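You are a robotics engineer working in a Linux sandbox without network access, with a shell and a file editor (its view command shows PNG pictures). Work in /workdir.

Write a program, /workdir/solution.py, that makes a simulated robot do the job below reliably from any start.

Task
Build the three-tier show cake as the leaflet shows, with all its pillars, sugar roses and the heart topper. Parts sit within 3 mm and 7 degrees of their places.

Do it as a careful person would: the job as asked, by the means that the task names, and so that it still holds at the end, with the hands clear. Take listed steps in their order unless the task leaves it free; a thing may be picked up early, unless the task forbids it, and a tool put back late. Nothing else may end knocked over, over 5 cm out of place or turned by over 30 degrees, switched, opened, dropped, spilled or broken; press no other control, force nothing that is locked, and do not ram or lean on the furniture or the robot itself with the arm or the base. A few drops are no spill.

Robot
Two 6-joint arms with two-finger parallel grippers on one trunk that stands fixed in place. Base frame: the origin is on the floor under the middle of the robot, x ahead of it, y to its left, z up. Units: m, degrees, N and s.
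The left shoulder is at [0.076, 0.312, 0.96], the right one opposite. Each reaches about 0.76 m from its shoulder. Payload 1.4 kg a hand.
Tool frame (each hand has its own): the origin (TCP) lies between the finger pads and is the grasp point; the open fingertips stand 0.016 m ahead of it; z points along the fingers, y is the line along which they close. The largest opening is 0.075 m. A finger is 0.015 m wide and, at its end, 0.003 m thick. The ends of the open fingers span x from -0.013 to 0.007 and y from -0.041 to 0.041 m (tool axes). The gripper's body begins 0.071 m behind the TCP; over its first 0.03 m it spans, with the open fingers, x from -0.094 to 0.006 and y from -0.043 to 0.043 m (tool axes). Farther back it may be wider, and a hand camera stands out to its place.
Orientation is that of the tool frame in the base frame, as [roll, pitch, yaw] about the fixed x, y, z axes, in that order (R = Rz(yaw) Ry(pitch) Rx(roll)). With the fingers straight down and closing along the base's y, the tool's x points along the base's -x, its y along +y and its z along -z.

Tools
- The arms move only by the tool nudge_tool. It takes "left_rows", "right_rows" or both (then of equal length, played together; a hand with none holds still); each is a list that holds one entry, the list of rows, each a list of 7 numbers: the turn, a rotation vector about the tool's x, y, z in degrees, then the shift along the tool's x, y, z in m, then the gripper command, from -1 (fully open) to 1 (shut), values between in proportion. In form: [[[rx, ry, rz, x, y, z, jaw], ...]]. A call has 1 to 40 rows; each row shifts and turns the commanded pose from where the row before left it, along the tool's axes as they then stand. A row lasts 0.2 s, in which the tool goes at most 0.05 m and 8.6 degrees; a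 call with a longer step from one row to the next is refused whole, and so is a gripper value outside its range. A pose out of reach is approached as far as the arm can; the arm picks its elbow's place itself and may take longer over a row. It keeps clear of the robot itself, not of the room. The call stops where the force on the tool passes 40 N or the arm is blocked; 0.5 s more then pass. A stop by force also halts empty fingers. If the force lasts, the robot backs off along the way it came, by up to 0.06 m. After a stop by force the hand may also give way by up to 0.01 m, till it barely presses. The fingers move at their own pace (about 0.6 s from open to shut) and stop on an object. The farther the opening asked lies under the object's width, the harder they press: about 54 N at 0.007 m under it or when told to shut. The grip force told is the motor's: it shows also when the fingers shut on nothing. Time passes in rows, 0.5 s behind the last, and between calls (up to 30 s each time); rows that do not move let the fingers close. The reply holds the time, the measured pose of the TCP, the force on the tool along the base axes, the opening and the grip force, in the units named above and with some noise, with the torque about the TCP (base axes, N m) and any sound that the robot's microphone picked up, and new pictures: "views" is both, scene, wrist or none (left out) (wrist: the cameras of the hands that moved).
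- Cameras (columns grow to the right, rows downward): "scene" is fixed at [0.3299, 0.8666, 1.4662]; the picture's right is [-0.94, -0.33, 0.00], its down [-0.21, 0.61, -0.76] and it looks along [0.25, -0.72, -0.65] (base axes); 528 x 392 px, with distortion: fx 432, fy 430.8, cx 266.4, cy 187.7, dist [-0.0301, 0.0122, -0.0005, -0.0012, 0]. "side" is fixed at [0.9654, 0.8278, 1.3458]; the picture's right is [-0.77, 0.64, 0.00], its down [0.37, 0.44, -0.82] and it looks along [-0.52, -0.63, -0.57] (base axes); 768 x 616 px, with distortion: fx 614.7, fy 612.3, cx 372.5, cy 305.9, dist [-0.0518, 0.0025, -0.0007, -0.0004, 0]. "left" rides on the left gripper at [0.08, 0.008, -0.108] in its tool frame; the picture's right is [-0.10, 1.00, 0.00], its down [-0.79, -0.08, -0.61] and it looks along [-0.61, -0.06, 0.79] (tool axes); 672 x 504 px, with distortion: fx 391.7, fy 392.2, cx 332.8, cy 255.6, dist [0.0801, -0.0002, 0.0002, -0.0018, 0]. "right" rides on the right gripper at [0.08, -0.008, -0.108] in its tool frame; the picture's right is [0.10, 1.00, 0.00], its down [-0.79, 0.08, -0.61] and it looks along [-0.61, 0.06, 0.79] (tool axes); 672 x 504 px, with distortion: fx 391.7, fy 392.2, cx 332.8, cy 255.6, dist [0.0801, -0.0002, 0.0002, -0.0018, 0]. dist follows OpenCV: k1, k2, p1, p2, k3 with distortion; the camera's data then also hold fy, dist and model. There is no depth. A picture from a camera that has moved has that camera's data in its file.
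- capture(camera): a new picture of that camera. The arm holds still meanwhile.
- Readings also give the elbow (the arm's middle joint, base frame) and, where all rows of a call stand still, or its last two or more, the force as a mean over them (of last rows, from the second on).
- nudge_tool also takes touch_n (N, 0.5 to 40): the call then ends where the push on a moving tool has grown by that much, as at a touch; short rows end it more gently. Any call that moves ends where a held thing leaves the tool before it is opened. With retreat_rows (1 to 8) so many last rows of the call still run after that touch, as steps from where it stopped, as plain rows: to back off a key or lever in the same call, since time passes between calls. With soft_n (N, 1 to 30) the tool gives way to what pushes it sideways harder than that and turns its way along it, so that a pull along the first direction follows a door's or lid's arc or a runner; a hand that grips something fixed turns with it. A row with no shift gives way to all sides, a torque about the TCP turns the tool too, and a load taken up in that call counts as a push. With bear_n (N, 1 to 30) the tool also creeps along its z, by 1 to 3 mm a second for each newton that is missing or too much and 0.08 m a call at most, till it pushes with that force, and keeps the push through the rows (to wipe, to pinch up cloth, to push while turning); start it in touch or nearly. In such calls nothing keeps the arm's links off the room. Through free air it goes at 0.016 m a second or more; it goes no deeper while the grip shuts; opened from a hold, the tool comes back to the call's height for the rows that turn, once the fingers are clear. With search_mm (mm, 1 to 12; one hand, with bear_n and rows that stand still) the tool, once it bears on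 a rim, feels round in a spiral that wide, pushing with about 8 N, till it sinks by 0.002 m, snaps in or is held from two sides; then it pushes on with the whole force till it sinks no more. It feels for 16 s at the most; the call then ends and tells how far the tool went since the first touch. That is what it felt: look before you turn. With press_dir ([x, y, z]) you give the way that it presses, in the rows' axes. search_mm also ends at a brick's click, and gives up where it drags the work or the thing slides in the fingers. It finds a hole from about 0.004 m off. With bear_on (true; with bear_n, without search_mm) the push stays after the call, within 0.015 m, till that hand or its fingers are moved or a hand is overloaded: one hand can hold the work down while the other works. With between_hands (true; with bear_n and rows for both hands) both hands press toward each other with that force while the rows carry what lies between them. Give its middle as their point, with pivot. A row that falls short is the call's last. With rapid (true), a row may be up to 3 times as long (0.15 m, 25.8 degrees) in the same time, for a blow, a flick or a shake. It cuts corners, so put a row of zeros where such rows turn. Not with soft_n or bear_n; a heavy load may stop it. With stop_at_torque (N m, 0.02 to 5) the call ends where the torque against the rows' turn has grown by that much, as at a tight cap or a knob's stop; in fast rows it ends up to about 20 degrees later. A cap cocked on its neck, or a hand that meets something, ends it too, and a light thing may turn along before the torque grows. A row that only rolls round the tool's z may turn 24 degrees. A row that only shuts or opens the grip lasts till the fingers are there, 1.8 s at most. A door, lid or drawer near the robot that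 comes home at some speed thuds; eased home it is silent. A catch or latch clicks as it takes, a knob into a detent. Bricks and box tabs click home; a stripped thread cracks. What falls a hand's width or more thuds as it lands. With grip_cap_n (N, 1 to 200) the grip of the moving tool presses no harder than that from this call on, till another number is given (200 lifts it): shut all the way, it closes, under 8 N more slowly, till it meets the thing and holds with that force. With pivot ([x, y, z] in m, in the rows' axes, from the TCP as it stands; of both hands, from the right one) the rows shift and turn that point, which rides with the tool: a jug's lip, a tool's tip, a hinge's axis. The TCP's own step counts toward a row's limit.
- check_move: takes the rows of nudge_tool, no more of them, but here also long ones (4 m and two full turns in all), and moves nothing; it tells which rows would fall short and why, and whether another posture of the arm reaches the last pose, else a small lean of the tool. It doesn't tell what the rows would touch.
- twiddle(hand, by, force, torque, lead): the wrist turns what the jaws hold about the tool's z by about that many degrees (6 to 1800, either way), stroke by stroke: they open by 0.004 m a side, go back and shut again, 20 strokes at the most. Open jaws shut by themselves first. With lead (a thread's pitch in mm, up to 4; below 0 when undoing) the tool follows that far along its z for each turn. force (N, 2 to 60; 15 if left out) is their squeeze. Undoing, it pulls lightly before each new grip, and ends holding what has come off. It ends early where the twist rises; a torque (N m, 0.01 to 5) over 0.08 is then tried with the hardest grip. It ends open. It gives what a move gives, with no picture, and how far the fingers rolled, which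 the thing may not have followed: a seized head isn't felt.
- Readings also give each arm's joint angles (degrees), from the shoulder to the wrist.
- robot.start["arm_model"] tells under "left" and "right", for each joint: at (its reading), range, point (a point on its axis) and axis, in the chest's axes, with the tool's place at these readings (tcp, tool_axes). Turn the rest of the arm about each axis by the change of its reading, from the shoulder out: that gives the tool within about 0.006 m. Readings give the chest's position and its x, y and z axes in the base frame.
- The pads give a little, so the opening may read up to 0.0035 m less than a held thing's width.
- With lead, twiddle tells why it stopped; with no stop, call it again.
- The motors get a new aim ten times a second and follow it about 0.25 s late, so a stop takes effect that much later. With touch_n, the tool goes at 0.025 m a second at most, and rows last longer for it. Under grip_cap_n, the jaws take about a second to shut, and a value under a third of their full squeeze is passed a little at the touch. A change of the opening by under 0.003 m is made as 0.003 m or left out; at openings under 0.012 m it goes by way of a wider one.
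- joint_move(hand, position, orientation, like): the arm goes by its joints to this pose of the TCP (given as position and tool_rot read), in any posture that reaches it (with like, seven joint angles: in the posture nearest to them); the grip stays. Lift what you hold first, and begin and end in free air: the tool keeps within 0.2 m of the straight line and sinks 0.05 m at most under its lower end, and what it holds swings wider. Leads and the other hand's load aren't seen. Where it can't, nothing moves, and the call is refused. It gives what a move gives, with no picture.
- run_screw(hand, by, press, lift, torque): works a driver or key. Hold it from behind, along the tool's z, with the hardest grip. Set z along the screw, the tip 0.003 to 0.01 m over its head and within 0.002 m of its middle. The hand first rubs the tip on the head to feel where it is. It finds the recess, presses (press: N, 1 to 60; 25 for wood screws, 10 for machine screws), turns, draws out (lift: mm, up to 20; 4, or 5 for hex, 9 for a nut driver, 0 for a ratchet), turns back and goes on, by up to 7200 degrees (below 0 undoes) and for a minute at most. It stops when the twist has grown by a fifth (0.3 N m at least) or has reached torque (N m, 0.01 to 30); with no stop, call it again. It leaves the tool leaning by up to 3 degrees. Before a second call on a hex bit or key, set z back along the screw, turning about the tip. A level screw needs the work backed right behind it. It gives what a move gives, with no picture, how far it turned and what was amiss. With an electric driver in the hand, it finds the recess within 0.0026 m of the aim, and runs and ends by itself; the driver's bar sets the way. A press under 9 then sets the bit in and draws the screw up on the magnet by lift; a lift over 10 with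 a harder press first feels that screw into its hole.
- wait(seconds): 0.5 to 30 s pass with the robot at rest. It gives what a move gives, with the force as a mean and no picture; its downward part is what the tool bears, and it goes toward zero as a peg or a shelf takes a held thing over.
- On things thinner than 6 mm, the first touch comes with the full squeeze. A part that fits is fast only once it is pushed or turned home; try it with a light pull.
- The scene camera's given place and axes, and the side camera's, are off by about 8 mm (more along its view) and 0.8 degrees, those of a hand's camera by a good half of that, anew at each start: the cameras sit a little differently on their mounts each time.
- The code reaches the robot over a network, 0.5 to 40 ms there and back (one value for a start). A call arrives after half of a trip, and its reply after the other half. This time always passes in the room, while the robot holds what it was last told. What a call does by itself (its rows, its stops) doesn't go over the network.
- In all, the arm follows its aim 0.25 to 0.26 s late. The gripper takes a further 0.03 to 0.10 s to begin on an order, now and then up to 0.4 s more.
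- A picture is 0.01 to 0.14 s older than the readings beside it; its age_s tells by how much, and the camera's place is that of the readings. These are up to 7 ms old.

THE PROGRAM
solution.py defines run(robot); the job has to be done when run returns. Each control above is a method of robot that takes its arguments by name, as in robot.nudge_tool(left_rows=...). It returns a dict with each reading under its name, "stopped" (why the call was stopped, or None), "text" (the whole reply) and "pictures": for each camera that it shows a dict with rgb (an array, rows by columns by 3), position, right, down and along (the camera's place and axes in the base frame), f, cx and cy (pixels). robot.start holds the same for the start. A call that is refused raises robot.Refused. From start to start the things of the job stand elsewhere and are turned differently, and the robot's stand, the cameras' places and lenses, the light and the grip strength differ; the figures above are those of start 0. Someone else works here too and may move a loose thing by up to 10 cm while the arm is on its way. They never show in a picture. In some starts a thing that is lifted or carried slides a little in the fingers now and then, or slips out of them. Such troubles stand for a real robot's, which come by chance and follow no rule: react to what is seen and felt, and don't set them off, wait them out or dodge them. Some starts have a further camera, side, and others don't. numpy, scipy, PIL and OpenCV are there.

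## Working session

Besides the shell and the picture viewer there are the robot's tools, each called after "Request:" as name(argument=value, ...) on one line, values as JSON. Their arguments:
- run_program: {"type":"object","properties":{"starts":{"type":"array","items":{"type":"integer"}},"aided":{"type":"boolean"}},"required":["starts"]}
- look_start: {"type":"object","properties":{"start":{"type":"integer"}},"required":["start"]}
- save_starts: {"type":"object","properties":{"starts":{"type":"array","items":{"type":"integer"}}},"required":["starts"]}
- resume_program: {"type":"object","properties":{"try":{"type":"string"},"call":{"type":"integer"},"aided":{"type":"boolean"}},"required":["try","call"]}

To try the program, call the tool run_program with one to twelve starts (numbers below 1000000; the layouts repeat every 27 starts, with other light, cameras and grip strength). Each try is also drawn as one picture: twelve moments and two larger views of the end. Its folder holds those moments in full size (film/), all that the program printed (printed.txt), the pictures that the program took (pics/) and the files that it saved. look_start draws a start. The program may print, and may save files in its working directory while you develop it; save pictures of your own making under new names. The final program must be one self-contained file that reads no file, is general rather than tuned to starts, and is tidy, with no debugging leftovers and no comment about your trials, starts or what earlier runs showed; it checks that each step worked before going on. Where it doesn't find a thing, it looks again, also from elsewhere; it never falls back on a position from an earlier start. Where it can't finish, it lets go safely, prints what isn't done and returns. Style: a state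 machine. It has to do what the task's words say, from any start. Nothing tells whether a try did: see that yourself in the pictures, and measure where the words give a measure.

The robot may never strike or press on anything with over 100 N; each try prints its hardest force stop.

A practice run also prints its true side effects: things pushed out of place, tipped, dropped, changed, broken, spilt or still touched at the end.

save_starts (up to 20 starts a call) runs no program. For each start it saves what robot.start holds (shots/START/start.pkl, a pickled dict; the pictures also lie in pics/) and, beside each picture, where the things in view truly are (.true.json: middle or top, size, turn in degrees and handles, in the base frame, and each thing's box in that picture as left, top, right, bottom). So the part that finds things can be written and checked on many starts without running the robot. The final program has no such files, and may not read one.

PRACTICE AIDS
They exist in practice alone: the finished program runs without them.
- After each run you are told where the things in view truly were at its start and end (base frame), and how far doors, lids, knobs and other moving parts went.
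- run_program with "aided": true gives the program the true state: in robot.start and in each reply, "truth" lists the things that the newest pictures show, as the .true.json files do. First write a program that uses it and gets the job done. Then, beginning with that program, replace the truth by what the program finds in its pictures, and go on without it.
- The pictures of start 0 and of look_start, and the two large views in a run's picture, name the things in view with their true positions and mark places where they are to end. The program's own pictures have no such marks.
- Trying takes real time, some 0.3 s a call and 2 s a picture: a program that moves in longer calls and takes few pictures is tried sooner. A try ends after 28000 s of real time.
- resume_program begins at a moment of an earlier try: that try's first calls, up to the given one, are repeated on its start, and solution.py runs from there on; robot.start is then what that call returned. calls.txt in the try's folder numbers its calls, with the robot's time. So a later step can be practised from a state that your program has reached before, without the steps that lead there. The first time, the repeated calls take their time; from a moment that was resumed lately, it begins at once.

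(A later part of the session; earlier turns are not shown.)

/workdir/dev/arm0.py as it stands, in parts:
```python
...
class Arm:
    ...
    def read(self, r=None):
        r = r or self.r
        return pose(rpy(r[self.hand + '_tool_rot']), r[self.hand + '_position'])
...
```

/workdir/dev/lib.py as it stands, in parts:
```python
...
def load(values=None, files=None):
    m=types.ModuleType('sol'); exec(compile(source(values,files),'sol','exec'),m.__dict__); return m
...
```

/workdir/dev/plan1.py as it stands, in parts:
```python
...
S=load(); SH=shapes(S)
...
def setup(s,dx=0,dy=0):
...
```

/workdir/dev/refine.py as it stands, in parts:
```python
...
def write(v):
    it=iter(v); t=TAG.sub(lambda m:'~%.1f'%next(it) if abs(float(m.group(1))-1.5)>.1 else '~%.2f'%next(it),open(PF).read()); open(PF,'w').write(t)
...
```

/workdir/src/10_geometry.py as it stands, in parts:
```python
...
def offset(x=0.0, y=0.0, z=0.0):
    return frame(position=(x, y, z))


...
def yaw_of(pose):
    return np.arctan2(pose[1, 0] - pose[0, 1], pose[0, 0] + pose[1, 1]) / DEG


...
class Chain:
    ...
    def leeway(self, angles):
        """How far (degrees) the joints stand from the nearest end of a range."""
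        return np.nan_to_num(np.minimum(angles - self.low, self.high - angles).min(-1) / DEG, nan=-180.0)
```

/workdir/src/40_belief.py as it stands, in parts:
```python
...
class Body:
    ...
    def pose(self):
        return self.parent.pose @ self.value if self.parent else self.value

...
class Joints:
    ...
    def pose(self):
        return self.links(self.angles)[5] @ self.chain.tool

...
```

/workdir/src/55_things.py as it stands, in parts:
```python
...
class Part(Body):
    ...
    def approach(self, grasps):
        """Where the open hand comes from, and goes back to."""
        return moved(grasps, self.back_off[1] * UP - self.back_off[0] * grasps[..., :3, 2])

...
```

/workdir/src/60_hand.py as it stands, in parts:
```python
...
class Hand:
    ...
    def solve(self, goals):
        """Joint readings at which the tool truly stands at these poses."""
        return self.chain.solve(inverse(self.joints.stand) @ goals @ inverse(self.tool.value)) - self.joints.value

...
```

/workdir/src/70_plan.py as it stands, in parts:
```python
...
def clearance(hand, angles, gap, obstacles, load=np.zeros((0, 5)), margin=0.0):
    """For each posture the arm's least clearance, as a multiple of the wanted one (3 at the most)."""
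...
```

```bash
cd /workdir && cat src/50_sight.py src/55_things.py
```

```text
# ---------------------------------------------------------------- fitting shapes to pictures

class Sight:
    """A picture together with the frame of its camera; fits the belief to the edges in it."""
    EDGE_NOISE = 1.6
    CANDIDATES = 5

    def __init__(self, picture, camera, bodies):
        self.picture, self.camera, self.bodies, self.belief = picture, camera, bodies, camera.belief
        self.random = np.random.default_rng(0)

    def pixels(self, points):
        return self.picture.project(apply(inverse(self.camera.pose), points))

    def hidden(self, points, skip=(), only=None):
        eye, hidden = self.camera.pose[:3, 3], np.zeros(len(points), bool)
        for body in only or self.bodies:
            if body.shape and body not in skip:
                local = inverse(body.pose)
                for hull in body.shape.hulls:
                    hidden |= hull.hides(apply(local, eye), apply(local, points + 4 * MM * unit(eye - points)),
                                         getattr(body, 'halo', 0.0))
        return hidden

    def edges(self, body, spacing=7.0, whole=False):
        """The body's edges in the base frame, about `spacing` pixels apart."""
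        pose, eye = body.pose, self.camera.pose[:3, 3]
        step = spacing * max(np.linalg.norm(pose[:3, 3] - eye), 0.1) / self.picture.focal[0]
        edges = body.shape.edges(apply(inverse(pose), eye), step).placed(pose)
        if whole:
            return edges
        ahead = (edges.points - eye) @ self.camera.pose[:3, 2] > 0.03
        edges = edges[ahead & self.picture.holds(self.pixels(edges.points))]
        return edges[~self.hidden(edges.points, skip=[body])]

    def linearise(self, bodies):
        """Edge points with their pixels, their normals in the picture and how errors shift them."""
        pieces = [self.edges(body) for body in bodies]
        owner = np.repeat(np.arange(len(bodies)), [len(piece.points) for piece in pieces])
        edges = Edges.join(pieces)
        pixels = self.pixels(edges.points)
        flow = np.stack([(self.pixels(edges.points + 1e-5 * axis) - pixels) / 1e-5 for axis in np.eye(3)], -1)
        tangent = unit(np.einsum('nij,nj->ni', flow, edges.along))
        normal = tangent[:, ::-1] * [1, -1]
        normal *= np.where(np.einsum('ni,nij,nj->n', normal, flow, edges.outward) < 0, -1, 1)[:, None]
        pull = np.einsum('ni,nij->nj', normal, flow)
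        twist = np.c_[pull, np.cross(edges.points, pull)]
        slope, own = np.zeros((len(owner), len(self.belief.covariance))), self.camera.slope()
        for i, body in enumerate(bodies):
            slope[owner == i] = twist[owner == i] @ (body.slope() - own)
        return edges, owner, pixels, normal, slope, edges.blur * np.linalg.norm(pull, axis=1)

    def candidates(self, edges, pixels, normal, reach):
        """The best few edges of the picture along each normal: their offsets and merits."""
        offsets = np.arange(-reach - 3, reach + 4)
        line = pixels[:, None] + offsets[:, None] * normal[:, None]
        side = 2 * normal[:, None, ::-1] * [1, -1]
        tones = [lookup(self.picture.tone, line + k * side) for k in (-1, 0, 1)]
        tone = sum(tones) / 3
        across = np.linalg.norm(tone[:, 4:-2] - tone[:, 2:-4], axis=2)
        lengthwise = np.linalg.norm(tones[2] - tones[0], axis=2)[:, 3:-3]
        strength = np.maximum(across - 0.35 * lengthwise, 0)
        merit = strength ** 2 / (strength ** 2 + 0.45 ** 2)
        fall = np.zeros_like(merit)
        for names, sign in ((edges.inner, 1), (edges.outer, -1)):
            for material in set(names) - {''}:
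                rows = (names == material) & (edges.inner != edges.outer)
                like = lookup(self.picture.likeness(material), line[rows])
                fall[rows] += sign * (like[:, :-6] + like[:, 1:-5] - like[:, 5:-1] - like[:, 6:]) / 2
        merit *= np.interp(fall, [-0.3, 0.0, 0.4], [0.05, 0.35, 1.0])
        before, here, after = across[:, :-2], across[:, 1:-1], across[:, 2:]
        peak = (here > before) & (here >= after) & self.picture.holds(line[:, 4:-4], 2)
        exact = offsets[4:-4] + 0.5 * (before - after) / np.minimum(before - 2 * here + after, -1e-6)
        merit = np.where(peak, merit[:, 1:-1], 0)
        best = np.argsort(-merit * np.exp(-0.3 * (offsets[4:-4] / reach) ** 2), axis=1)[:, :self.CANDIDATES]
        return np.take_along_axis(np.where(peak, exact, 0), best, 1), np.take_along_axis(merit, best, 1)

    def match(self, slope, offsets, merits, blur, centre, starts, width):
        """Errors (in units of the prior) that bring the most edge points onto candidates."""
        guesses, noise = np.array(starts), self.EDGE_NOISE ** 2 + 4 * blur ** 2
        for sigma in np.r_[np.geomspace(width, 0.9, 7), [0.9] * 3]:
            window = sigma ** 2 + blur ** 2
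            miss = offsets - (guesses @ slope.T)[..., None]
            likely = merits * np.exp(-0.5 * miss ** 2 / window[:, None])
            total = likely.sum(2)
            weight = total / (total + 0.06) / (noise + sigma ** 2 - 0.81)
            aim = (likely * offsets).sum(2) / np.maximum(total, 1e-12)
            weighted = weight[:, None] * slope.T
            guesses = np.linalg.solve(weighted @ slope + np.eye(len(centre)),
                                      weighted @ aim[..., None] + centre[:, None])[..., 0]
        worth = 0.4 * np.log(total + 0.06).sum(1) - 0.5 * ((guesses - centre) ** 2).sum(1)
        best = np.argmax(worth)
        return guesses[best], weight[best], total[best]

    def fit(self, bodies, settled=False):
        """Corrects the belief; tells for each body how many edge points show and which share of them fits."""
        root = self.belief.root()
        state = np.zeros(root.shape[1])
        for attempt in range(4):
            edges, owner, pixels, normal, slope, blur = self.linearise(bodies)
            if len(owner) < 8:
                return {body: (0, 0.0) for body in bodies}
            slope = slope @ root
            doubt = np.percentile(np.linalg.norm(slope, axis=1), 80)
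            doubt = min(doubt, (4.0 if settled else 10.0, 3.0, 1.5, 1.0)[attempt])
            offsets, merits = self.candidates(edges, pixels, normal, int(3 * doubt + 4))
            _, sizes, axes = np.linalg.svd(slope, full_matrices=False)
            axes = axes[sizes > 0.02]
            starts = self.random.normal(size=(1 if attempt > 1 else 24, len(axes)))
            starts *= np.minimum(1, doubt * np.sqrt(len(owner) / 3) / sizes[:len(axes)])
            starts[0] = 0
            step, weight, total = self.match(slope @ axes.T, offsets, merits, blur, -axes @ state, starts,
                                             max(1.2, doubt * 0.5))
            step = step @ axes
            self.belief.correct(root @ step)
            state += step
        self.belief.covariance = root @ np.linalg.solve((slope.T * weight) @ slope + np.eye(len(state)), root.T)
        self.surprise = np.linalg.norm(state)
        self.labels, self.owner, self.agrees = edges.label, owner, total > 0.08
        return {body: ((owner == i).sum(), self.agrees[owner == i].mean() if (owner == i).any() else 0.0)
                for i, body in enumerate(bodies)}

    def colour_score(self, bodies, blockers):
        """A function that tells how well the bodies' colours fit after each of many rigid motions."""
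        edges = Edges.join([self.edges(body, 10.0, whole=True) for body in bodies])
        eye = self.camera.pose[:3, 3]
        across = unit(np.cross(edges.along, edges.points - eye))
        across *= np.where((across * edges.outward).sum(1) < 0, -1, 1)[:, None]
        inner = np.where(edges.outer == 'dark', 'dark', edges.inner)
        across[edges.outer == 'dark'] *= -1
        columns, rows = np.meshgrid(*(np.arange(0, size + 8, 8) for size in self.picture.size))
        far = apply(self.camera.pose, 0.25 * self.picture.rays(np.c_[columns.ravel(), rows.ravel()]))
        free = np.float32(~self.hidden(far, only=blockers) if blockers else np.ones(len(far))).reshape(rows.shape)
        maps = {name: cv2.GaussianBlur(self.picture.likeness(name), (0, 0), 2.0) for name in set(inner)}
        to_camera = inverse(self.camera.pose)

        def score(motions):
            motions = to_camera @ motions
            total = np.zeros(len(motions))
            for name, like in maps.items():
                points, step = edges.points[inner == name], across[inner == name]
                for depth in (2.5 * MM, 6 * MM):
                    inside, outside = (
                        self.picture.project((points + k * step) @ motions[:, :3, :3].transpose(0, 2, 1)
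                                             + motions[:, None, :3, 3]) for k in (-min(depth, 4 * MM), depth))
                    seen = self.picture.holds(inside) * self.picture.holds(outside)
                    seen = seen * lookup(free, inside / 8) * lookup(free, outside / 8)
                    total += (seen * (lookup(like, inside) - lookup(like, outside))).sum(1)
            return total / max(2 * len(inner), 1)
        return score


# ---------------------------------------------------------------- the parts and how they may be held

TABLE = 0.74
ON_TABLE = spread((1, 1, 0), (0, 0, 1))
IN_HOLE = spread((0.3, 0.3, 0.2), (0.6, 0.6, 1))
AZIMUTHS = np.arange(0, 360, 5)


class Part(Body):
    """A thing that goes onto the cake. Its origin lies in the middle of the face that it rests on."""
    symmetry = len(AZIMUTHS)
    peg_spots = [CENTRE]
    back_off = (25 * MM, 25 * MM)
    placed = False

    def __init__(self, belief, name, parent, local, deviations):
        super().__init__(belief, name, parent, local, deviations, self.shape_when(loose=False))

    @property
    def peg_tips(self):
        return np.array([(*spot, -self.peg) for spot in self.peg_spots])

    @property
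    def balls(self):
        points = np.concatenate([hull.corners for hull in self.shape.hulls] + [self.peg_tips])
        return np.c_[points, np.zeros(len(points)), np.full(len(points), 3 * MM)]

    def approach(self, grasps):
        """Where the open hand comes from, and goes back to."""
        return moved(grasps, self.back_off[1] * UP - self.back_off[0] * grasps[..., :3, 2])

    @staticmethod
    def pinches(tilts, pad, tip_heights):
        """Grips that have the part's axis run through the point `pad` of the tool and the fingertips at a height."""
        rotation = tool_rotation(0.0, tilts)
        position = -rotate(rotation, np.array(pad) * MM)
        position[:, 2] = tip_heights * MM - rotate(rotation, np.array([6.5, 0, 15.5]) * MM)[:, 2]
        return frame(about_z(AZIMUTHS)) @ frame(rotation, position)[:, None]


class Rose(Part):
    peg, squeeze = 22 * MM, 30.0

    def __init__(self, belief, colour, *place):
        self.colour, self.width = colour, (36 if colour == 'red' else 26) * MM
        self.height, self.opening = self.width * 0.73, self.width + 20 * MM
        super().__init__(belief, colour + ' rose', *place)

    def shape_when(self, loose):
        return rose_shape(self.colour, self.width / MM, loose)

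    def grips(self):
        tilts = np.arange(15.0, 76, 4)
        grips = self.pinches(tilts, (-3, 0, 8), self.height / MM - 13.5)
        return grips, np.repeat(((tilts - 42) / 25)[:, None] ** 2, len(AZIMUTHS), 1)


class Pillar(Part):
    peg, width, opening, squeeze = 26 * MM, 24 * MM, 44 * MM, 40.0

    def __init__(self, belief, name, height, *place):
        self.height = height * MM
        super().__init__(belief, name, *place)

    def shape_when(self, loose):
        return pillar_shape(self.height / MM, loose)

    def grips(self):
        tilts, depths = combinations(np.arange(20, 85, 4), (26, 34))
        grips = self.pinches(tilts, (-3, 0, -2), self.height / MM - depths)
        return grips, np.repeat((((tilts - 45) / 25) ** 2 + (34 - depths) / 30)[:, None], len(AZIMUTHS), 1)


class Heart(Part):
    symmetry, peg, width, height, opening, squeeze = 2, 22 * MM, 48 * MM, 55 * MM, 68 * MM, 20.0

    def shape_when(self, loose):
        return heart_shape(loose)

    def grips(self):
        """By its two edges, from about straight in front or behind."""
        tilts = np.arange(20.0, 89, 3)
        skew = np.abs(wrap(AZIMUTHS, 180))
        cost = ((tilts[:, None] - 45) / 25) ** 2 + np.where(skew <= 15, (skew / 8) ** 2, np.inf)
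        return self.pinches(tilts, (-3, 0, 4), 43.5 - 11.5 * np.cos(tilts * DEG) - 9.5 * np.sin(tilts * DEG)), cost


class Tier(Part):
    symmetry, peg, opening, squeeze = 3, 11 * MM, OPEN, 30.0
    back_off = (62 * MM, 0.0)

    def __init__(self, belief, name, size, peg_spots, hole_spots, *place):
        self.size, self.peg_spots, self.hole_spots = size, peg_spots, hole_spots
        self.height = self.width = size[2] * MM
        super().__init__(belief, name, *place)

    def shape_when(self, loose):
        return tier_shape(*self.size, self.peg_spots, self.hole_spots)

    def grips(self):
        """Level fingers, one under the plate and one on the icing, that pass between two pegs."""
        reach = max(self.size[1] - 26, 30) + 15.5
        rotation = tool_rotation(0.0, np.array([89.0, 89.0]), np.array([-90.0, 90.0]))
        grips = frame(about_z(AZIMUTHS)) @ frame(rotation, (-reach * MM, 0, self.height / 2))[:, None]
        skew = np.abs(wrap(AZIMUTHS, 120))
        return grips, np.array([np.where(skew <= 35, (skew / 30) ** 2, np.inf)] * 2)
```

```bash
cd /workdir && cat src/60_hand.py src/70_plan.py dev/plan1.py dev/lib.py dev/build.sh; ls src; cat src/00* 2>/dev/null
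```

```text
# ---------------------------------------------------------------- the arms

OPEN = 75 * MM


class Blocked(Exception):
    """A move can't be made, or it met something."""


class Hand:
    """One arm with its gripper and camera. Poses given to it are true ones, not read ones."""
    SLACK = spread(1.5, 0.25)
    LINK_RADIUS = 42 * MM

    def __init__(self, robot, belief, side):
        self.robot, self.belief, self.side = robot, belief, side
        self.chain = Chain(robot.start, side)
        self.joints = Joints(belief, self.chain)
        self.tool = Body(belief, 'tool', self.joints, np.eye(4), self.SLACK)
        self.reading = self.chain.tool
        self.take_readings(robot.start)
        self.command, self.opening, self.home, self.load = self.reading, self.gap, self.angles, None
        self.mount = inverse(self.reading) @ Picture(robot.start['pictures'][side]).read_pose
        self.camera = Body(belief, 'camera', self.tool, self.mount, spread((2.6, 2.8, 5.5), 0.4))
        self.palm, self.palm_balls = palm_shape(self.mount[:3, 3]), palm_balls(self.mount[:3, 3])
        self.finger_shapes = {sign: finger_shape(sign, (sign > 0) == (side == 'left')) for sign in (-1, 1)}
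        self.bones = [(1, *self.chain.points[1:3]), (2, *self.chain.points[2:4]), (3, self.chain.points[3], self.chain.wrist)]
        corners = np.array(list(itertools.product((-1, 1), repeat=3))) * self.LINK_RADIUS * 0.85
        self.bone_shapes = [Shape([], [Hull(np.r_[first + corners, last + corners] / MM)]) for _, first, last in self.bones]

    @property
    def angles(self):
        return self.joints.angles

    def take_readings(self, reply):
        rotation = Rotation.from_euler('xyz', reply[self.side + '_tool_rot'], degrees=True).as_matrix()
        self.gap, self.squeeze = reply[self.side + '_finger_gap'], reply[self.side + '_grip_force']
        self.force = np.array(reply[self.side + '_contact_force'])
        self.note_pose(frame(rotation, reply[self.side + '_position']))

    def note_pose(self, reading):
        """What pictures told of the arm's slack holds the less the farther it moves."""
        distance, angle = apart(self.reading, reading)
        keep = np.exp(-distance / 0.12 - angle / 40)
        self.belief.forget(self.tool.slot, self.SLACK, keep)
        self.tool.value = blend(np.eye(4), self.tool.value, keep)
        angles = self.chain.solve(reading)
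        self.reading = reading
        if np.isfinite(angles).all():
            self.joints.angles = angles

    def picture(self):
        picture = Picture(self.robot.capture(camera=self.side)['pictures'][self.side])
        self.note_pose(picture.read_pose @ inverse(self.mount))
        return picture

    def solve(self, goals):
        """Joint readings at which the tool truly stands at these poses."""
        return self.chain.solve(inverse(self.joints.stand) @ goals @ inverse(self.tool.value)) - self.joints.value

    def pose_at(self, angles):
        return self.joints.links(angles)[..., 5, :, :] @ self.chain.tool @ self.tool.value

    def solids(self, angles=None, gap=None):
        """The arm's shapes; the two fingers come first."""
        angles, gap = self.angles if angles is None else angles, self.gap if gap is None else gap
        tool, links = self.pose_at(angles), self.joints.links(angles)
        return ([Solid(tool @ offset(y=sign * gap / 2), shape, 1.5 * MM) for sign, shape in self.finger_shapes.items()]
                + [Solid(tool, self.palm, 3 * MM)]
                + [Solid(links[bone[0]], shape, 5 * MM) for bone, shape in zip(self.bones, self.bone_shapes)])

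    def balls(self, angles, gap, load=np.zeros((0, 5))):
        """For each posture the centres of balls that cover the arm, then their radii and wanted clearances."""
        finger = finger_balls() + (0, gap / 2, 0, 0, 0)
        rows = np.r_[finger, finger * (1, -1, 1, 1, 1), self.palm_balls, load]
        links = self.joints.links(angles)
        centres = [apply(links[:, 5] @ self.chain.tool @ self.tool.value, rows[:, :3])]
        for (link, first, last), shares in zip(self.bones, ((0.7,), np.arange(0, 1, 0.2), (0.0, 1.0))):
            centres.append(apply(links[:, link], first + np.outer(shares, last - first)))
        centres = np.concatenate(centres, 1)
        extra = np.ones(centres.shape[1] - len(rows))
        return centres, np.r_[rows[:, 3], extra * self.LINK_RADIUS], np.r_[rows[:, 4], extra * 12 * MM]

    def play(self, poses, **options):
        """Sends the arm through poses as its motors read them, one for each row."""
        jaw = float(np.clip(1 - 2 * self.opening / OPEN, -1, 1))
        for first in range(0, len(poses), 40):
            steps = inverse(np.array([self.command, *poses[first:first + 40]])[:-1]) @ poses[first:first + 40]
            rows = np.c_[turn_vector(steps[:, :3, :3]) / DEG, steps[:, :3, 3], np.full(len(steps), jaw)]
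            reply = self.robot.nudge_tool(**{self.side + '_rows': [rows.tolist()]}, views='none', **options)
            self.command = poses[first:first + 40][-1]
            self.take_readings(reply)
            distance, angle = apart(self.command, self.reading)
            if reply['stopped'] or distance > 45 * MM or angle > 10:
                self.command = self.reading
                raise Blocked(f'the {self.side} arm stopped: {reply["stopped"] or "it lags behind"}')

    @staticmethod
    def stepped(first, last, pace, swing=7.0):
        distance, angle = apart(first, last)
        count = int(max(distance / pace, angle / swing)) + 1
        return blend(first, last, np.arange(1, count + 1) / count)

    def follow(self, postures):
        """Moves straight in joint space through the postures."""
        pace, swing = (25 * MM, 6.0) if self.load else (40 * MM, 8.0)
        poses = [self.command]
        for first, last in zip([self.angles, *postures], postures):
            fine = self.chain.forward(np.linspace(first, last, int(np.abs(last - first).max() / DEG) + 2))
            for pose, following in zip(fine[1:], [*fine[2:], None]):
                if following is None or max(np.divide(apart(poses[-1], following), (pace, swing))) > 1:
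                    poses.extend(self.stepped(poses[-1], pose, 45 * MM, 8.4))
        self.play(np.array(poses[1:]))

    def slide(self, goal, pace=12 * MM, **options):
        """Moves straight to a pose, leading it by as much as the arm now trails its command."""
        angles = self.solve(goal)
        if self.chain.leeway(angles) < 1:
            raise Blocked(f'a pose lies out of the {self.side} arm\'s reach')
        aim = self.chain.forward(angles)
        lead = turn_vector(self.command[:3, :3] @ self.reading[:3, :3].T)
        aim = frame(turn(np.clip(lead, -2 * DEG, 2 * DEG)) @ aim[:3, :3],
                    aim[:3, 3] + np.clip(self.command[:3, 3] - self.reading[:3, 3], -15 * MM, 15 * MM))
        self.play(self.stepped(self.command, aim, pace), **options)

    def settle(self, goal, across=0.6 * MM, height=1.2 * MM, pace=12 * MM, rounds=7):
        """Slides again and again until the readings say that the tool is there."""
        for _ in range(rounds):
            miss = goal[:3, 3] - self.tool.pose[:3, 3]
            if length(miss[:2]) < across and abs(miss[2]) < height and apart(goal, self.tool.pose)[1] < 1:
                return
            self.slide(goal, pace)

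    def grip(self, opening, force=None):
        self.opening = opening
        self.play(np.array([self.command] * (3 if force else 1)), **({'grip_cap_n': force} if force else {}))


# ---------------------------------------------------------------- planning

ROOM = [Solid(np.eye(4), Shape([], [Hull.box((250, 1500), (-1000, 1000), (0, TABLE / MM)),
                                    Hull.box((-150, 150), (-450, 450), (0, 865)),
                                    Hull.box((-100, 60), (-60, 60), (0, 1600))]))]


def clearance(hand, angles, gap, obstacles, load=np.zeros((0, 5)), margin=0.0):
    """For each posture the arm's least clearance, as a multiple of the wanted one (3 at the most)."""
    centres, radii, needs = hand.balls(np.atleast_2d(angles), gap, load)
    needs = np.maximum(needs, margin)
    ratio = np.full(centres.shape[:2], 3.0)
    for solid in obstacles:
        local = apply(inverse(solid.pose), centres)
        for hull in solid.shape.hulls:
            rows, balls = np.nonzero(length(local - hull.middle) < hull.radius + radii + 3 * needs)
            room = hull.distance(local[rows, balls]) - radii[balls]
            ratio[rows, balls] = np.minimum(ratio[rows, balls], room / needs[balls])
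    return ratio.min(1)


def strain(hand, poses, gap, obstacles, load=np.zeros((0, 5))):
    """What it costs the arm to stand at each pose: much near a joint's end or an obstacle."""
    angles = hand.solve(poses.reshape(-1, 4, 4))
    leeway = hand.chain.leeway(angles)
    cost, within = np.full(len(angles), np.inf), leeway > 5
    if within.any():
        room = clearance(hand, angles[within], gap, obstacles, load)
        cost[within] = (np.where(room > 0.5, np.maximum(1.6 - room, 0) ** 2 * 4, np.inf)
                        + 3 * np.maximum(1 - leeway[within] / 30, 0) ** 2)
    return cost.reshape(poses.shape[:-2])


class Transfer:
    """A way to take a part with one hand and set it down: the grip in the part's axes, and the part's turn on its seat."""

    def __init__(self, cost, hand, part, grip, yaw):
        self.cost, self.hand, self.part, self.grip, self.yaw = cost, hand, part, grip, yaw


def handling_cost(hand, part, grasps, cost, obstacles):
    """Adds what it costs to come to each grasp with open fingers and to lift the part off its seat."""
    cost, approach = cost.copy(), part.approach(grasps)
    stages = ((grasps, part.opening), (approach, part.opening), (moved(grasps, (part.peg + 15 * MM) * UP), part.width),
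              (moved(grasps, (approach - grasps)[..., :3, 3] / 2), part.opening))
    for poses, gap in stages:
        possible = np.isfinite(cost)
        cost[possible] += strain(hand, poses[possible], gap, obstacles) / 2
    return cost


def plan_transfer(hand, part, seat, obstacles):
    """The cheapest transfer of a part from where it is to a seat, or None."""
    grips, cost = part.grips()
    taking = handling_cost(hand, part, part.pose @ grips, cost, obstacles)
    setting = handling_cost(hand, part, seat @ grips, np.where(np.isfinite(cost), 0.0, np.inf), obstacles)
    period = len(AZIMUTHS) // part.symmetry
    total = np.array([taking + np.roll(setting, -k * period, 1) for k in range(part.symmetry)])
    k, style, azimuth = np.unravel_index(np.argmin(total), total.shape)
    if np.isfinite(total[k, style, azimuth]):
        return Transfer(total[k, style, azimuth], hand, part, grips[style, azimuth], k * 360 / part.symmetry)
    return None
from scene import *
import time
S=load(); SH=shapes(S)
class Fake: pass
def setup(s,dx=0,dy=0):
    r=Fake(); r.start=pickle.load(open(f'shots/{s}/start.pkl','rb')); B=S.Belief(); H={h:S.Hand(r,B,h) for h in('left','right')}
    T=truth(s); fixed=[]; parts=[]
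    if not any(t['name'].startswith('medium') for t in T) or not any(t['name'].startswith('small d') for t in T): return None
    for k,p in poses(S,T):
        a=(None,p,S.IN_HOLE)
        if k=='large': p=S.moved(p,(dx,dy,0))
        if k in('large','prack','frack','riser'): fixed.append(S.Body(B,k,None,p,S.IN_HOLE,SH[k]))
        elif k in('pink','red','yellow'): parts.append(S.Rose(B,k,*a))
        elif k in('long','short'): parts.append(S.Pillar(B,k+' pillar',62 if k=='long' else 46,*a))
        elif k=='heart': parts.append(S.Heart(B,k,*a))
        elif k=='medium': parts.append(S.Tier(B,k,S.MEDIUM_SIZE,S.LONG_PILLAR_SPOTS,S.SHORT_PILLAR_SPOTS,*a))
        else: parts.append(S.Tier(B,k,S.SMALL_SIZE,S.SHORT_PILLAR_SPOTS,[],*a))
    return (H,fixed,parts) if len(parts)==14 else None
if __name__=='__main__':
  for s in range(int(sys.argv[1]),int(sys.argv[2])):
    x=setup(s) or (s+27<40 and setup(s+27))
    if not x: continue
    H,fixed,parts=x; L=[b for b in fixed if b.name=='large'][0].pose; line=f'{s:2d} {L[0,3]:.2f} {S.yaw_of(L):3.0f}|'; t0=time.time()
    steps=[('red',(0,0),87)]+[('pink',p,87) for p in S.ROSE_SPOTS]+[('long',p,87) for p in S.LONG_PILLAR_SPOTS]+[('medium',(0,0),149),('yellow',(0,0),215)]+[('short',p,215) for p in S.SHORT_PILLAR_SPOTS]+[('small',(0,0),261),('heart',(0,0),317)]
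    for k,spot,z in steps:
        seat=L@S.offset(*spot,z/1e3); C=[p for p in parts if p.name.startswith(k) and not p.placed]
        P=[t for p in C for h in H.values() for t in [S.plan_transfer(h,p,seat,S.ROOM+fixed+[o for o in parts if o is not p])] if t]
        if P:
            t=min(P,key=lambda t:t.cost); p=t.part; tilt=np.degrees(np.arccos(-t.grip[2,2])); line+=f' {k[0]}{t.hand.side[0].upper()}{tilt:.0f}:{t.cost:.0f}'
        else: p=C[0]; line+=f' {k[0]}------'
        p.value=seat; p.placed=True
    print(line,f'{time.time()-t0:.0f}s')
import sys,re,glob,types,json,pickle,os
sys.path.insert(0,'/workdir/dev')
import numpy as np, cv2
from PIL import Image
from util import loadpic, grid, truth
TAG=re.compile(r'~(-?\d+\.\d+)')
def source(values=None, files=None):
    text=''.join(open(f).read() for f in files or sorted(glob.glob('/workdir/src/*.py')))
    it=iter(values) if values is not None else None
    return TAG.sub(lambda m: '(%r)'%float(next(it)) if it else m.group(1), text)
def load(values=None, files=None):
    m=types.ModuleType('sol'); exec(compile(source(values,files),'sol','exec'),m.__dict__); return m
def overlay(S,sight,bodies,zoom=1,box=None,flip=True,gamma=.7,spacing=5.0):
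    im=(255*(sight.picture.rgb/255.)**gamma).astype(np.uint8)
    im=cv2.resize(im,None,fx=zoom,fy=zoom,interpolation=cv2.INTER_CUBIC)
    for b in bodies:
        e=sight.edges(b,spacing)
        for p in sight.pixels(e.points):
            q=(p+.5)*zoom-.5; cv2.circle(im,(int(round(q[0]*4)),int(round(q[1]*4))),3,(0,255,0),-1,cv2.LINE_AA,2)
    if flip and im.shape[1]==int(672*zoom): im=im[::-1,::-1]
    if box: im=im[int(box[1]*zoom):int(box[3]*zoom),int(box[0]*zoom):int(box[2]*zoom)]
    return im
#!/bin/bash
# build.sh [extra files]: concatenates src into solution.py (drops the ~ marks of fitted numbers)
cd /workdir; cat src/*.py "$@" | sed -E 's/~(-?[0-9]+\.[0-9]+)/\1/g' > solution.py
10_geometry.py
20_shapes.py
25_parts.py
30_picture.py
40_belief.py
50_sight.py
55_things.py
60_hand.py
70_plan.py
```

```bash
cd /workdir && python3 - <<'E'
import re
p='src/60_hand.py'; s=open(p).read(); s=s.replace("OPEN = 75 * MM\n\n\n",""); open(p,'w').write(s)
p='src/55_things.py'; s=open(p).read(); s=s.replace("TABLE = 0.74\n","TABLE = 0.74\nOPEN = 75 * MM\n"); open(p,'w').write(s)
E
cat dev/scene.py dev/util.py; timeout 550 python3 dev/plan1.py 0 27
```

```text
from lib import *
def shapes(S):
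    return dict(large=S.large_shape(),
      medium=S.tier_shape(*S.MEDIUM_SIZE,S.LONG_PILLAR_SPOTS,S.SHORT_PILLAR_SPOTS),
      small=S.tier_shape(*S.SMALL_SIZE,S.SHORT_PILLAR_SPOTS,[]),
      long=S.pillar_shape(S.LONG_PILLAR,False),short=S.pillar_shape(S.SHORT_PILLAR,False),
      pink=S.rose_shape('pink',26,False),yellow=S.rose_shape('yellow',26,False),red=S.rose_shape('red',36,False),
      heart=S.heart_shape(False),prack=S.rack_shape(S.BIG_HOLE,[]),frack=S.rack_shape(S.SMALL_HOLE,[]),riser=S.riser_shape(),
      long_=S.pillar_shape(S.LONG_PILLAR,True),short_=S.pillar_shape(S.SHORT_PILLAR,True),
      pink_=S.rose_shape('pink',26,True),yellow_=S.rose_shape('yellow',26,True),red_=S.rose_shape('red',36,True),heart_=S.heart_shape(True),
      fAl=S.finger_shape(-1,False),fBl=S.finger_shape(1,True),fAr=S.finger_shape(1,False),fBr=S.finger_shape(-1,True))
def rigid2(A,B):
    a,b=A-A.mean(0),B-B.mean(0); th=np.arctan2((a[:,0]*b[:,1]-a[:,1]*b[:,0]).sum(),(a*b).sum())
    R=np.array([[np.cos(th),-np.sin(th)],[np.sin(th),np.cos(th)]]); return B.mean(0)-R@A.mean(0),np.degrees(th)
def poses(S,T):
    """kind -> pose of each thing on the table at the start"""
    out=[]; P=lambda c,z,yaw:S.frame(S.about_z(yaw),(c[0],c[1],z))
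    for t in T:
        k=t['name'].split()[0]
        if k=='large': out.append((k,P(t['centre'],.74,t['yaw']+90)))
        if k in('medium','small'): out+= [(k,P(t['centre'],.776,t['yaw']+90)),('riser',P(t['centre'],.74,0))]
    for rack,kinds in (('prack',['long','short']*3),('frack',['red','pink','pink','yellow','heart','pink'])):
        it=[t for t in T if t['name'].split()[0] in kinds]
        if len(it)<6: continue
        C=np.array([t['centre'][:2] for t in it]); C0=C-C.mean(0)
        idx=[np.argmin(np.linalg.norm(C0-s,axis=1)) for s in S.RACK_SPOTS]
        c,yaw=rigid2(np.array(S.RACK_SPOTS),C[idx]); R=P(c,.74,yaw); out.append((rack,R))
        for s,i in zip(S.RACK_SPOTS,idx): out.append((it[i]['name'].split()[0],R@S.offset(*s,.036)))
    return out
def build(S,SH,PS,cam,dev=(8,3),sig=.3):
    B=S.Belief(); camera=S.Body(B,'cam',None,cam,S.spread(*dev)); bodies=[]
    for k,p in PS:
        free=k in('large','medium','small','prack','frack')
        bodies.append(S.Body(B,k,None,p,S.spread((sig,sig,0),(0,0,.3)) if free else S.spread((sig,sig,0),0),SH[k]))
    return B,camera,bodies
def fingers(S,SH,B,camera,hand,gap):
    MOUNT={'left':S.frame(S.turn(np.radians([-28.45,-31.35,91.75])),[.08,.008,-.108]),'right':S.frame(S.turn(np.radians([-30.6,-27.72,81.1])),[.08,-.008,-.108])}
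    s=1 if hand=='left' else -1
    tool=S.Body(B,'tool',camera,S.inverse(MOUNT[hand]),S.spread(0,0),S.PALM); 
    f=[S.Body(B,'fA'+hand[0],tool,S.offset(0,-s*gap/2,0),S.spread(),SH['fA'+hand[0]]),S.Body(B,'fB'+hand[0],tool,S.offset(0,s*gap/2,0),S.spread(),SH['fB'+hand[0]])]
    for b in [tool]+f: b.halo=.005
    return [tool]+f
def coarse(S,sight,camera,bodies,blockers):
    score=sight.colour_score(bodies,blockers); rng=np.random.default_rng(0); best=np.zeros(3); c=camera.pose[:3,3]
    mk=lambda v:S.offset(*c)@S.frame(S.turn(v))@S.offset(*-c)
    for sg,n in((3,500),(1,150),(.4,80)):
        V=best+np.radians(sg)*rng.normal(size=(n,3)); V[0]=best
        sc=score(np.array([mk(v) for v in V])); best=V[np.argmax(sc)]
    camera.value=S.inverse(mk(best))@camera.value
    return sc.max()
import sys; sys.path.insert(0,'/workdir/dev')
from kin import *
import json,pickle,glob,os
from PIL import Image
np.set_printoptions(precision=4,suppress=True,linewidth=170)
def loadpic(f):
    d=json.load(open(f.replace('.png','.json'))); d['rgb']=np.array(Image.open(f).convert('RGB')); d['file']=f; return d
def campose(d):
    return pose(ortho(np.array([d['right'],d['down'],d['along']]).T),d['position'])
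def proj(d,T,P):
    X=(np.atleast_2d(P)-T[:3,3])@T[:3,:3]; x=X[:,0]/X[:,2]; y=X[:,1]/X[:,2]
    k1,k2,p1,p2,k3=d['dist']; r2=x*x+y*y; g=1+k1*r2+k2*r2*r2
    return np.c_[d['f']*(x*g+2*p1*x*y+p2*(r2+2*x*x))+d['cx'], d['fy']*(y*g+p1*(r2+2*y*y)+2*p2*x*y)+d['cy']]
def truth(s):
    d={}
    for c in ['scene','side','left','right']:
        f=f'/workdir/shots/{s}/pics/000_{c}.true.json'
        if os.path.exists(f):
            for t in json.load(open(f))['things']: d[(t['name'],tuple(t['centre']))]=t
    return list(d.values())
def circle(c,r,n=60):
    a=np.linspace(0,2*np.pi,n,endpoint=False); return np.array(c)+r*np.c_[np.cos(a),np.sin(a),0*a]
def grid(ims,out,cols=2):
    w=max(i.shape[1] for i in ims);h=max(i.shape[0] for i in ims); cols=min(cols,len(ims))
    W=np.zeros((h*((len(ims)+cols-1)//cols),w*cols,3),np.uint8)
    for k,i in enumerate(ims): W[(k//cols)*h:(k//cols)*h+i.shape[0],(k%cols)*w:(k%cols)*w+i.shape[1]]=i
    Image.fromarray(W).save('/workdir/tmp/'+out+'.png')
```

View /workdir/start0/pics/000_side.png

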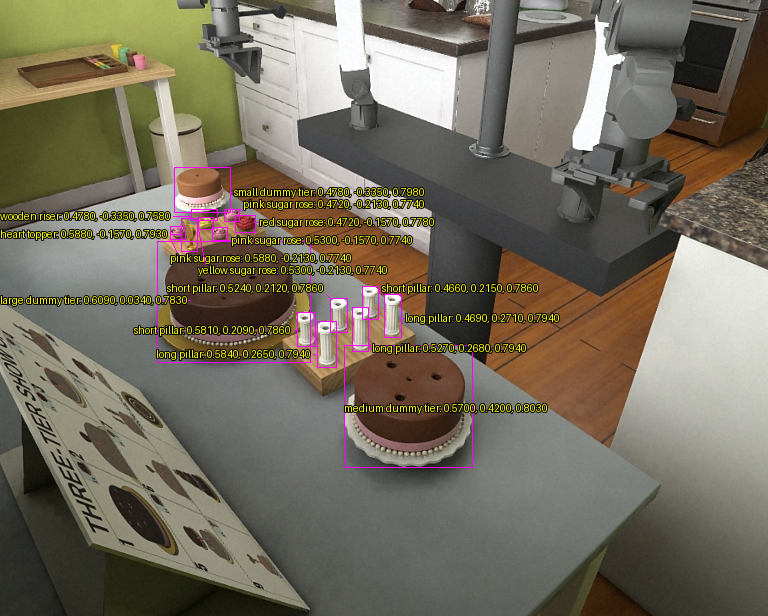

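```bash
cd /workdir && time timeout 100 python3 -u dev/plan1.py 0 1
```

```text
 0 0.61  -4| rL43:0 pL43:0 pR43:0 pR43:0 lL48:0 lL44:0 lL44:0 m------ yL51:0 sL56:0 sL44:0 sL52:0 sL89:5 h------ 20s
real	0m20.823s
user	0m36.998s
sys	0m0.632s
```

```bash
cd /workdir && cat > dev/plan2.py <<'E'
import os; os.environ['OMP_NUM_THREADS']='1'; os.environ['OPENBLAS_NUM_THREADS']='1'
from plan1 import *
s=int(sys.argv[1])
H,fixed,parts=setup(s); L=[b for b in fixed if b.name=='large'][0].pose
for h in H.values(): print(h.side,np.degrees(h.chain.low).round(),np.degrees(h.chain.high).round())
def why(h,p,pose,obst,name):
    grips,cost=p.grips(); G=pose@grips
    A=h.solve(G.reshape(-1,4,4)); lee=h.chain.leeway(A).reshape(cost.shape)
    A2=h.solve(p.approach(G).reshape(-1,4,4)); lee2=h.chain.leeway(A2).reshape(cost.shape)
    A=A.reshape(*cost.shape,6)
    idx=np.argwhere(np.isfinite(cost)&(lee>-15))
    idx=sorted(idx,key=lambda i:-min(lee[tuple(i)],lee2[tuple(i)]))[:6]
    print(name,h.side,pose[:3,3].round(3),round(S.yaw_of(pose)))
    for i in idx:
        i=tuple(i); cl={o.name if hasattr(o,'name') else 'room':round(float(S.clearance(h,A[i],p.opening,[o])[0]),1) for o in obst}
        print('  ',i[0],S.AZIMUTHS[i[1]],'lee',lee[i].round(),lee2[i].round(),np.degrees(A[i]).round(),{k:v for k,v in cl.items() if v<1.5})
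for k,z in (('medium',149),('heart',317)):
    p=[q for q in parts if q.name==k][0]; obst=S.ROOM+fixed+[o for o in parts if o is not p]
    for h in H.values():
        why(h,p,p.pose,obst,k+' take'); why(h,p,L@S.offset(z=z/1e3),obst,k+' set')
E
python3 dev/plan2.py 0
```

```text
left [-148.  -88.    2.  -88.    2. -118.] [173. 118. 175.  88. 178. 118.]
right [-148.  -88.    2.  -88.    2. -118.] [173. 118. 175.  88. 178. 118.]
medium take left [0.57  0.42  0.776] 29
   1 30 lee 11.0 9.0 [ 12.  71. 100. -77. 161. -87.] {'prack': -2.2, 'long pillar': -0.7}
   1 35 lee 11.0 4.0 [ 13.  72.  94. -72. 167. -86.] {'prack': -2.2, 'long pillar': 0.7, 'short pillar': 1.4}
   1 25 lee 6.0 3.0 [ 12.  69. 106. -82. 156. -88.] {'prack': -2.2, 'long pillar': 0.9}
   0 35 lee -3.0 -0.0 [  9.  67. 118. -91. 163.  93.] {'prack': -1.2, 'short pillar': -1.0}
   1 20 lee 1.0 -4.0 [ 11.  68. 111. -87. 150. -88.] {'prack': -2.2}
   1 15 lee -3.0 -10.0 [ 10.  67. 116. -91. 144. -89.] {'prack': -2.2}
medium set left [0.609 0.034 0.889] -4
   1 15 lee 30.0 24.0 [ 46.  56.  94. -58. 147. -88.] {}
   1 10 lee 27.0 21.0 [ 45.  53. 100. -61. 141. -89.] {}
   1 20 lee 25.0 19.0 [ 47.  59.  87. -54. 153. -88.] {}
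   1 5 lee 23.0 17.0 [ 44.  51. 105. -65. 135. -89.] {}
   0 25 lee 23.0 16.0 [ 43.  50. 108. -65. 154.  92.] {}
   0 20 lee 20.0 16.0 [ 42.  48. 112. -68. 148.  92.] {}
medium take right [0.57  0.42  0.776] 29
medium set right [0.609 0.034 0.889] -4
   0 0 lee 29.0 28.0 [ 50.  60.  85. -53. 144. -89.] {}
   0 5 lee 29.0 24.0 [ 49.  57.  91. -57. 138. -89.] {}
   0 355 lee 28.0 22.0 [ 51.  63.  78. -49. 150. -88.] {}
   0 10 lee 28.0 20.0 [ 48.  54.  97. -60. 132. -89.] {}
   1 350 lee 26.0 20.0 [ 47.  53.  99. -61. 151.  92.] {}
   1 355 lee 24.0 19.0 [ 45.  51. 104. -64. 144.  91.] {}
heart take left [ 0.588 -0.157  0.776] 0
   17 345 lee 47.0 56.0 [ 47.  71.  56. -16. 120.  12.] {'frack': 0.1}
   18 345 lee 47.0 55.0 [ 48.  71.  59. -22. 121.  10.] {'room': 1.2, 'frack': 0.0}
   16 345 lee 46.0 56.0 [ 47.  72.  53.  -9. 120.  13.] {'frack': 0.2}
   19 345 lee 46.0 55.0 [ 48.  72.  62. -28. 122.   8.] {'room': 0.2, 'frack': -0.1}
   20 345 lee 45.0 52.0 [ 48.  73.  63. -34. 123.   6.] {'room': -0.9, 'frack': -0.2}
   15 345 lee 45.0 55.0 [ 47.  73.  48.  -2. 119.  15.] {'frack': 0.3}
heart set left [0.609 0.034 1.057] -4
   20 345 lee 79.0 78.0 [28. 24. 84. -8. 99.  2.] {}
   19 345 lee 78.0 79.0 [28. 25. 80. -2. 99.  2.] {}
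   21 345 lee 74.0 78.0 [ 28.  23.  88. -14.  99.   1.] {}
   18 345 lee 73.0 73.0 [28. 26. 75.  5. 99.  3.] {}
   18 350 lee 72.0 72.0 [ 30.  27.  74.   6. 105.   4.] {}
   19 350 lee 73.0 72.0 [ 30.  25.  79.  -1. 105.   4.] {}
heart take right [ 0.588 -0.157  0.776] 0
   8 15 lee 77.0 77.0 [15. 41. 95. -0. 90.  0.] {}
   8 10 lee 77.0 78.0 [16. 41. 95.  0. 94.  4.] {}
   8 5 lee 77.0 78.0 [17. 41. 94.  1. 98.  9.] {}
   7 15 lee 76.0 77.0 [15. 42. 91.  6. 90.  0.] {}
   7 10 lee 76.0 76.0 [16. 42. 91.  6. 94.  5.] {}
   7 5 lee 75.0 76.0 [17. 43. 90.  7. 98.  9.] {}
heart set right [0.609 0.034 1.057] -4
   20 15 lee 62.0 60.0 [ 38.  35.  67.  -1. 116.   5.] {}
   19 15 lee 60.0 61.0 [ 38.  36.  62.   6. 116.   6.] {}
   21 15 lee 61.0 60.0 [ 38.  34.  72.  -8. 117.   4.] {}
   22 15 lee 61.0 60.0 [ 38.  33.  76. -14. 117.   2.] {}
   19 10 lee 56.0 54.0 [ 39.  38.  58.   9. 122.   8.] {}
   18 15 lee 54.0 54.0 [ 37.  38.  56.  14. 115.   8.] {}
```

```bash
cd /workdir && python3 - <<'E'
import json
d=json.load(open('shots/0/pics/000_side.true.json'))
for t in d['things']:
    if t['name'].split()[0] in('medium','small','heart','wooden','large'): print(json.dumps(t)[:700])
print([k for k in d])
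E
cat > dev/plan3.py <<'E'
import os; os.environ['OMP_NUM_THREADS']='1'; os.environ['OPENBLAS_NUM_THREADS']='1'
from plan1 import *
H,fixed,parts=setup(0); h=H['right']
print(h.chain.points.round(3),h.chain.wrist.round(3),h.chain.tool.round(3))
p=[q for q in parts if q.name=='heart'][0]; grips,cost=p.grips(); tilts=np.arange(20.0, 89, 3)
for x in (.53,.56,.59,.61,.63,.66):
  for side,h in H.items():
    lee=h.chain.leeway(h.solve(S.offset(x,.03,1.057+.035)@grips[:,0])); ok=tilts[lee>5]; print(x,side,ok[[0,-1]] if len(ok) else None,end='   ')
  print()
E
python3 dev/plan3.py
```

```text
{"name": "large dummy tier", "centre": [0.609, 0.034, 0.783], "size": [0.25, 0.25, 0.087], "yaw": -94.0, "tilt": 0, "foot_top_z": [0.74, 0.827], "box": [157, 241, 310, 362]}
{"name": "medium dummy tier", "centre": [0.57, 0.42, 0.803], "size": [0.164, 0.164, 0.077], "yaw": -61.0, "tilt": 0, "foot_top_z": [0.765, 0.842], "box": [344, 345, 472, 467]}
{"name": "small dummy tier", "centre": [0.478, -0.335, 0.798], "size": [0.116, 0.116, 0.067], "yaw": -43.0, "tilt": 0, "foot_top_z": [0.765, 0.832], "box": [174, 167, 230, 212]}
{"name": "heart topper", "centre": [0.588, -0.157, 0.793], "size": [0.048, 0.018, 0.077], "yaw": -90.0, "tilt": 0, "foot_top_z": [0.754, 0.831], "box": [181, 218, 197, 251]}
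{"name": "wooden riser", "centre": [0.478, -0.335, 0.758], "size": [0.052, 0.052, 0.036], "yaw": 112.0, "tilt": 0, "foot_top_z": [0.74, 0.776], "box": [191, 209, 217, 220]}
['time_s', 'things']
[[ 0.06  -0.3    0.919]
 [ 0.077 -0.31   0.96 ]
 [ 0.095 -0.32   1.223]
 [ 0.313 -0.447  1.227]
 [ 0.348 -0.467  1.154]
 [ 0.314 -0.448  1.118]] [ 0.314 -0.447  1.153] [[-1.     0.001 -0.006  0.269]
 [ 0.001  1.    -0.021 -0.451]
 [ 0.006 -0.021 -1.     0.987]
 [ 0.     0.     0.     1.   ]]
0.53 left [56. 86.]   0.53 right [65. 86.]   
0.56 left [59. 86.]   0.56 right [68. 86.]   
0.59 left [65. 86.]   0.59 right [71. 86.]   
0.61 left [68. 86.]   0.61 right [74. 86.]   
0.63 left [71. 86.]   0.63 right [80. 86.]   
0.66 left [77. 86.]   0.66 right [86. 86.]   
```

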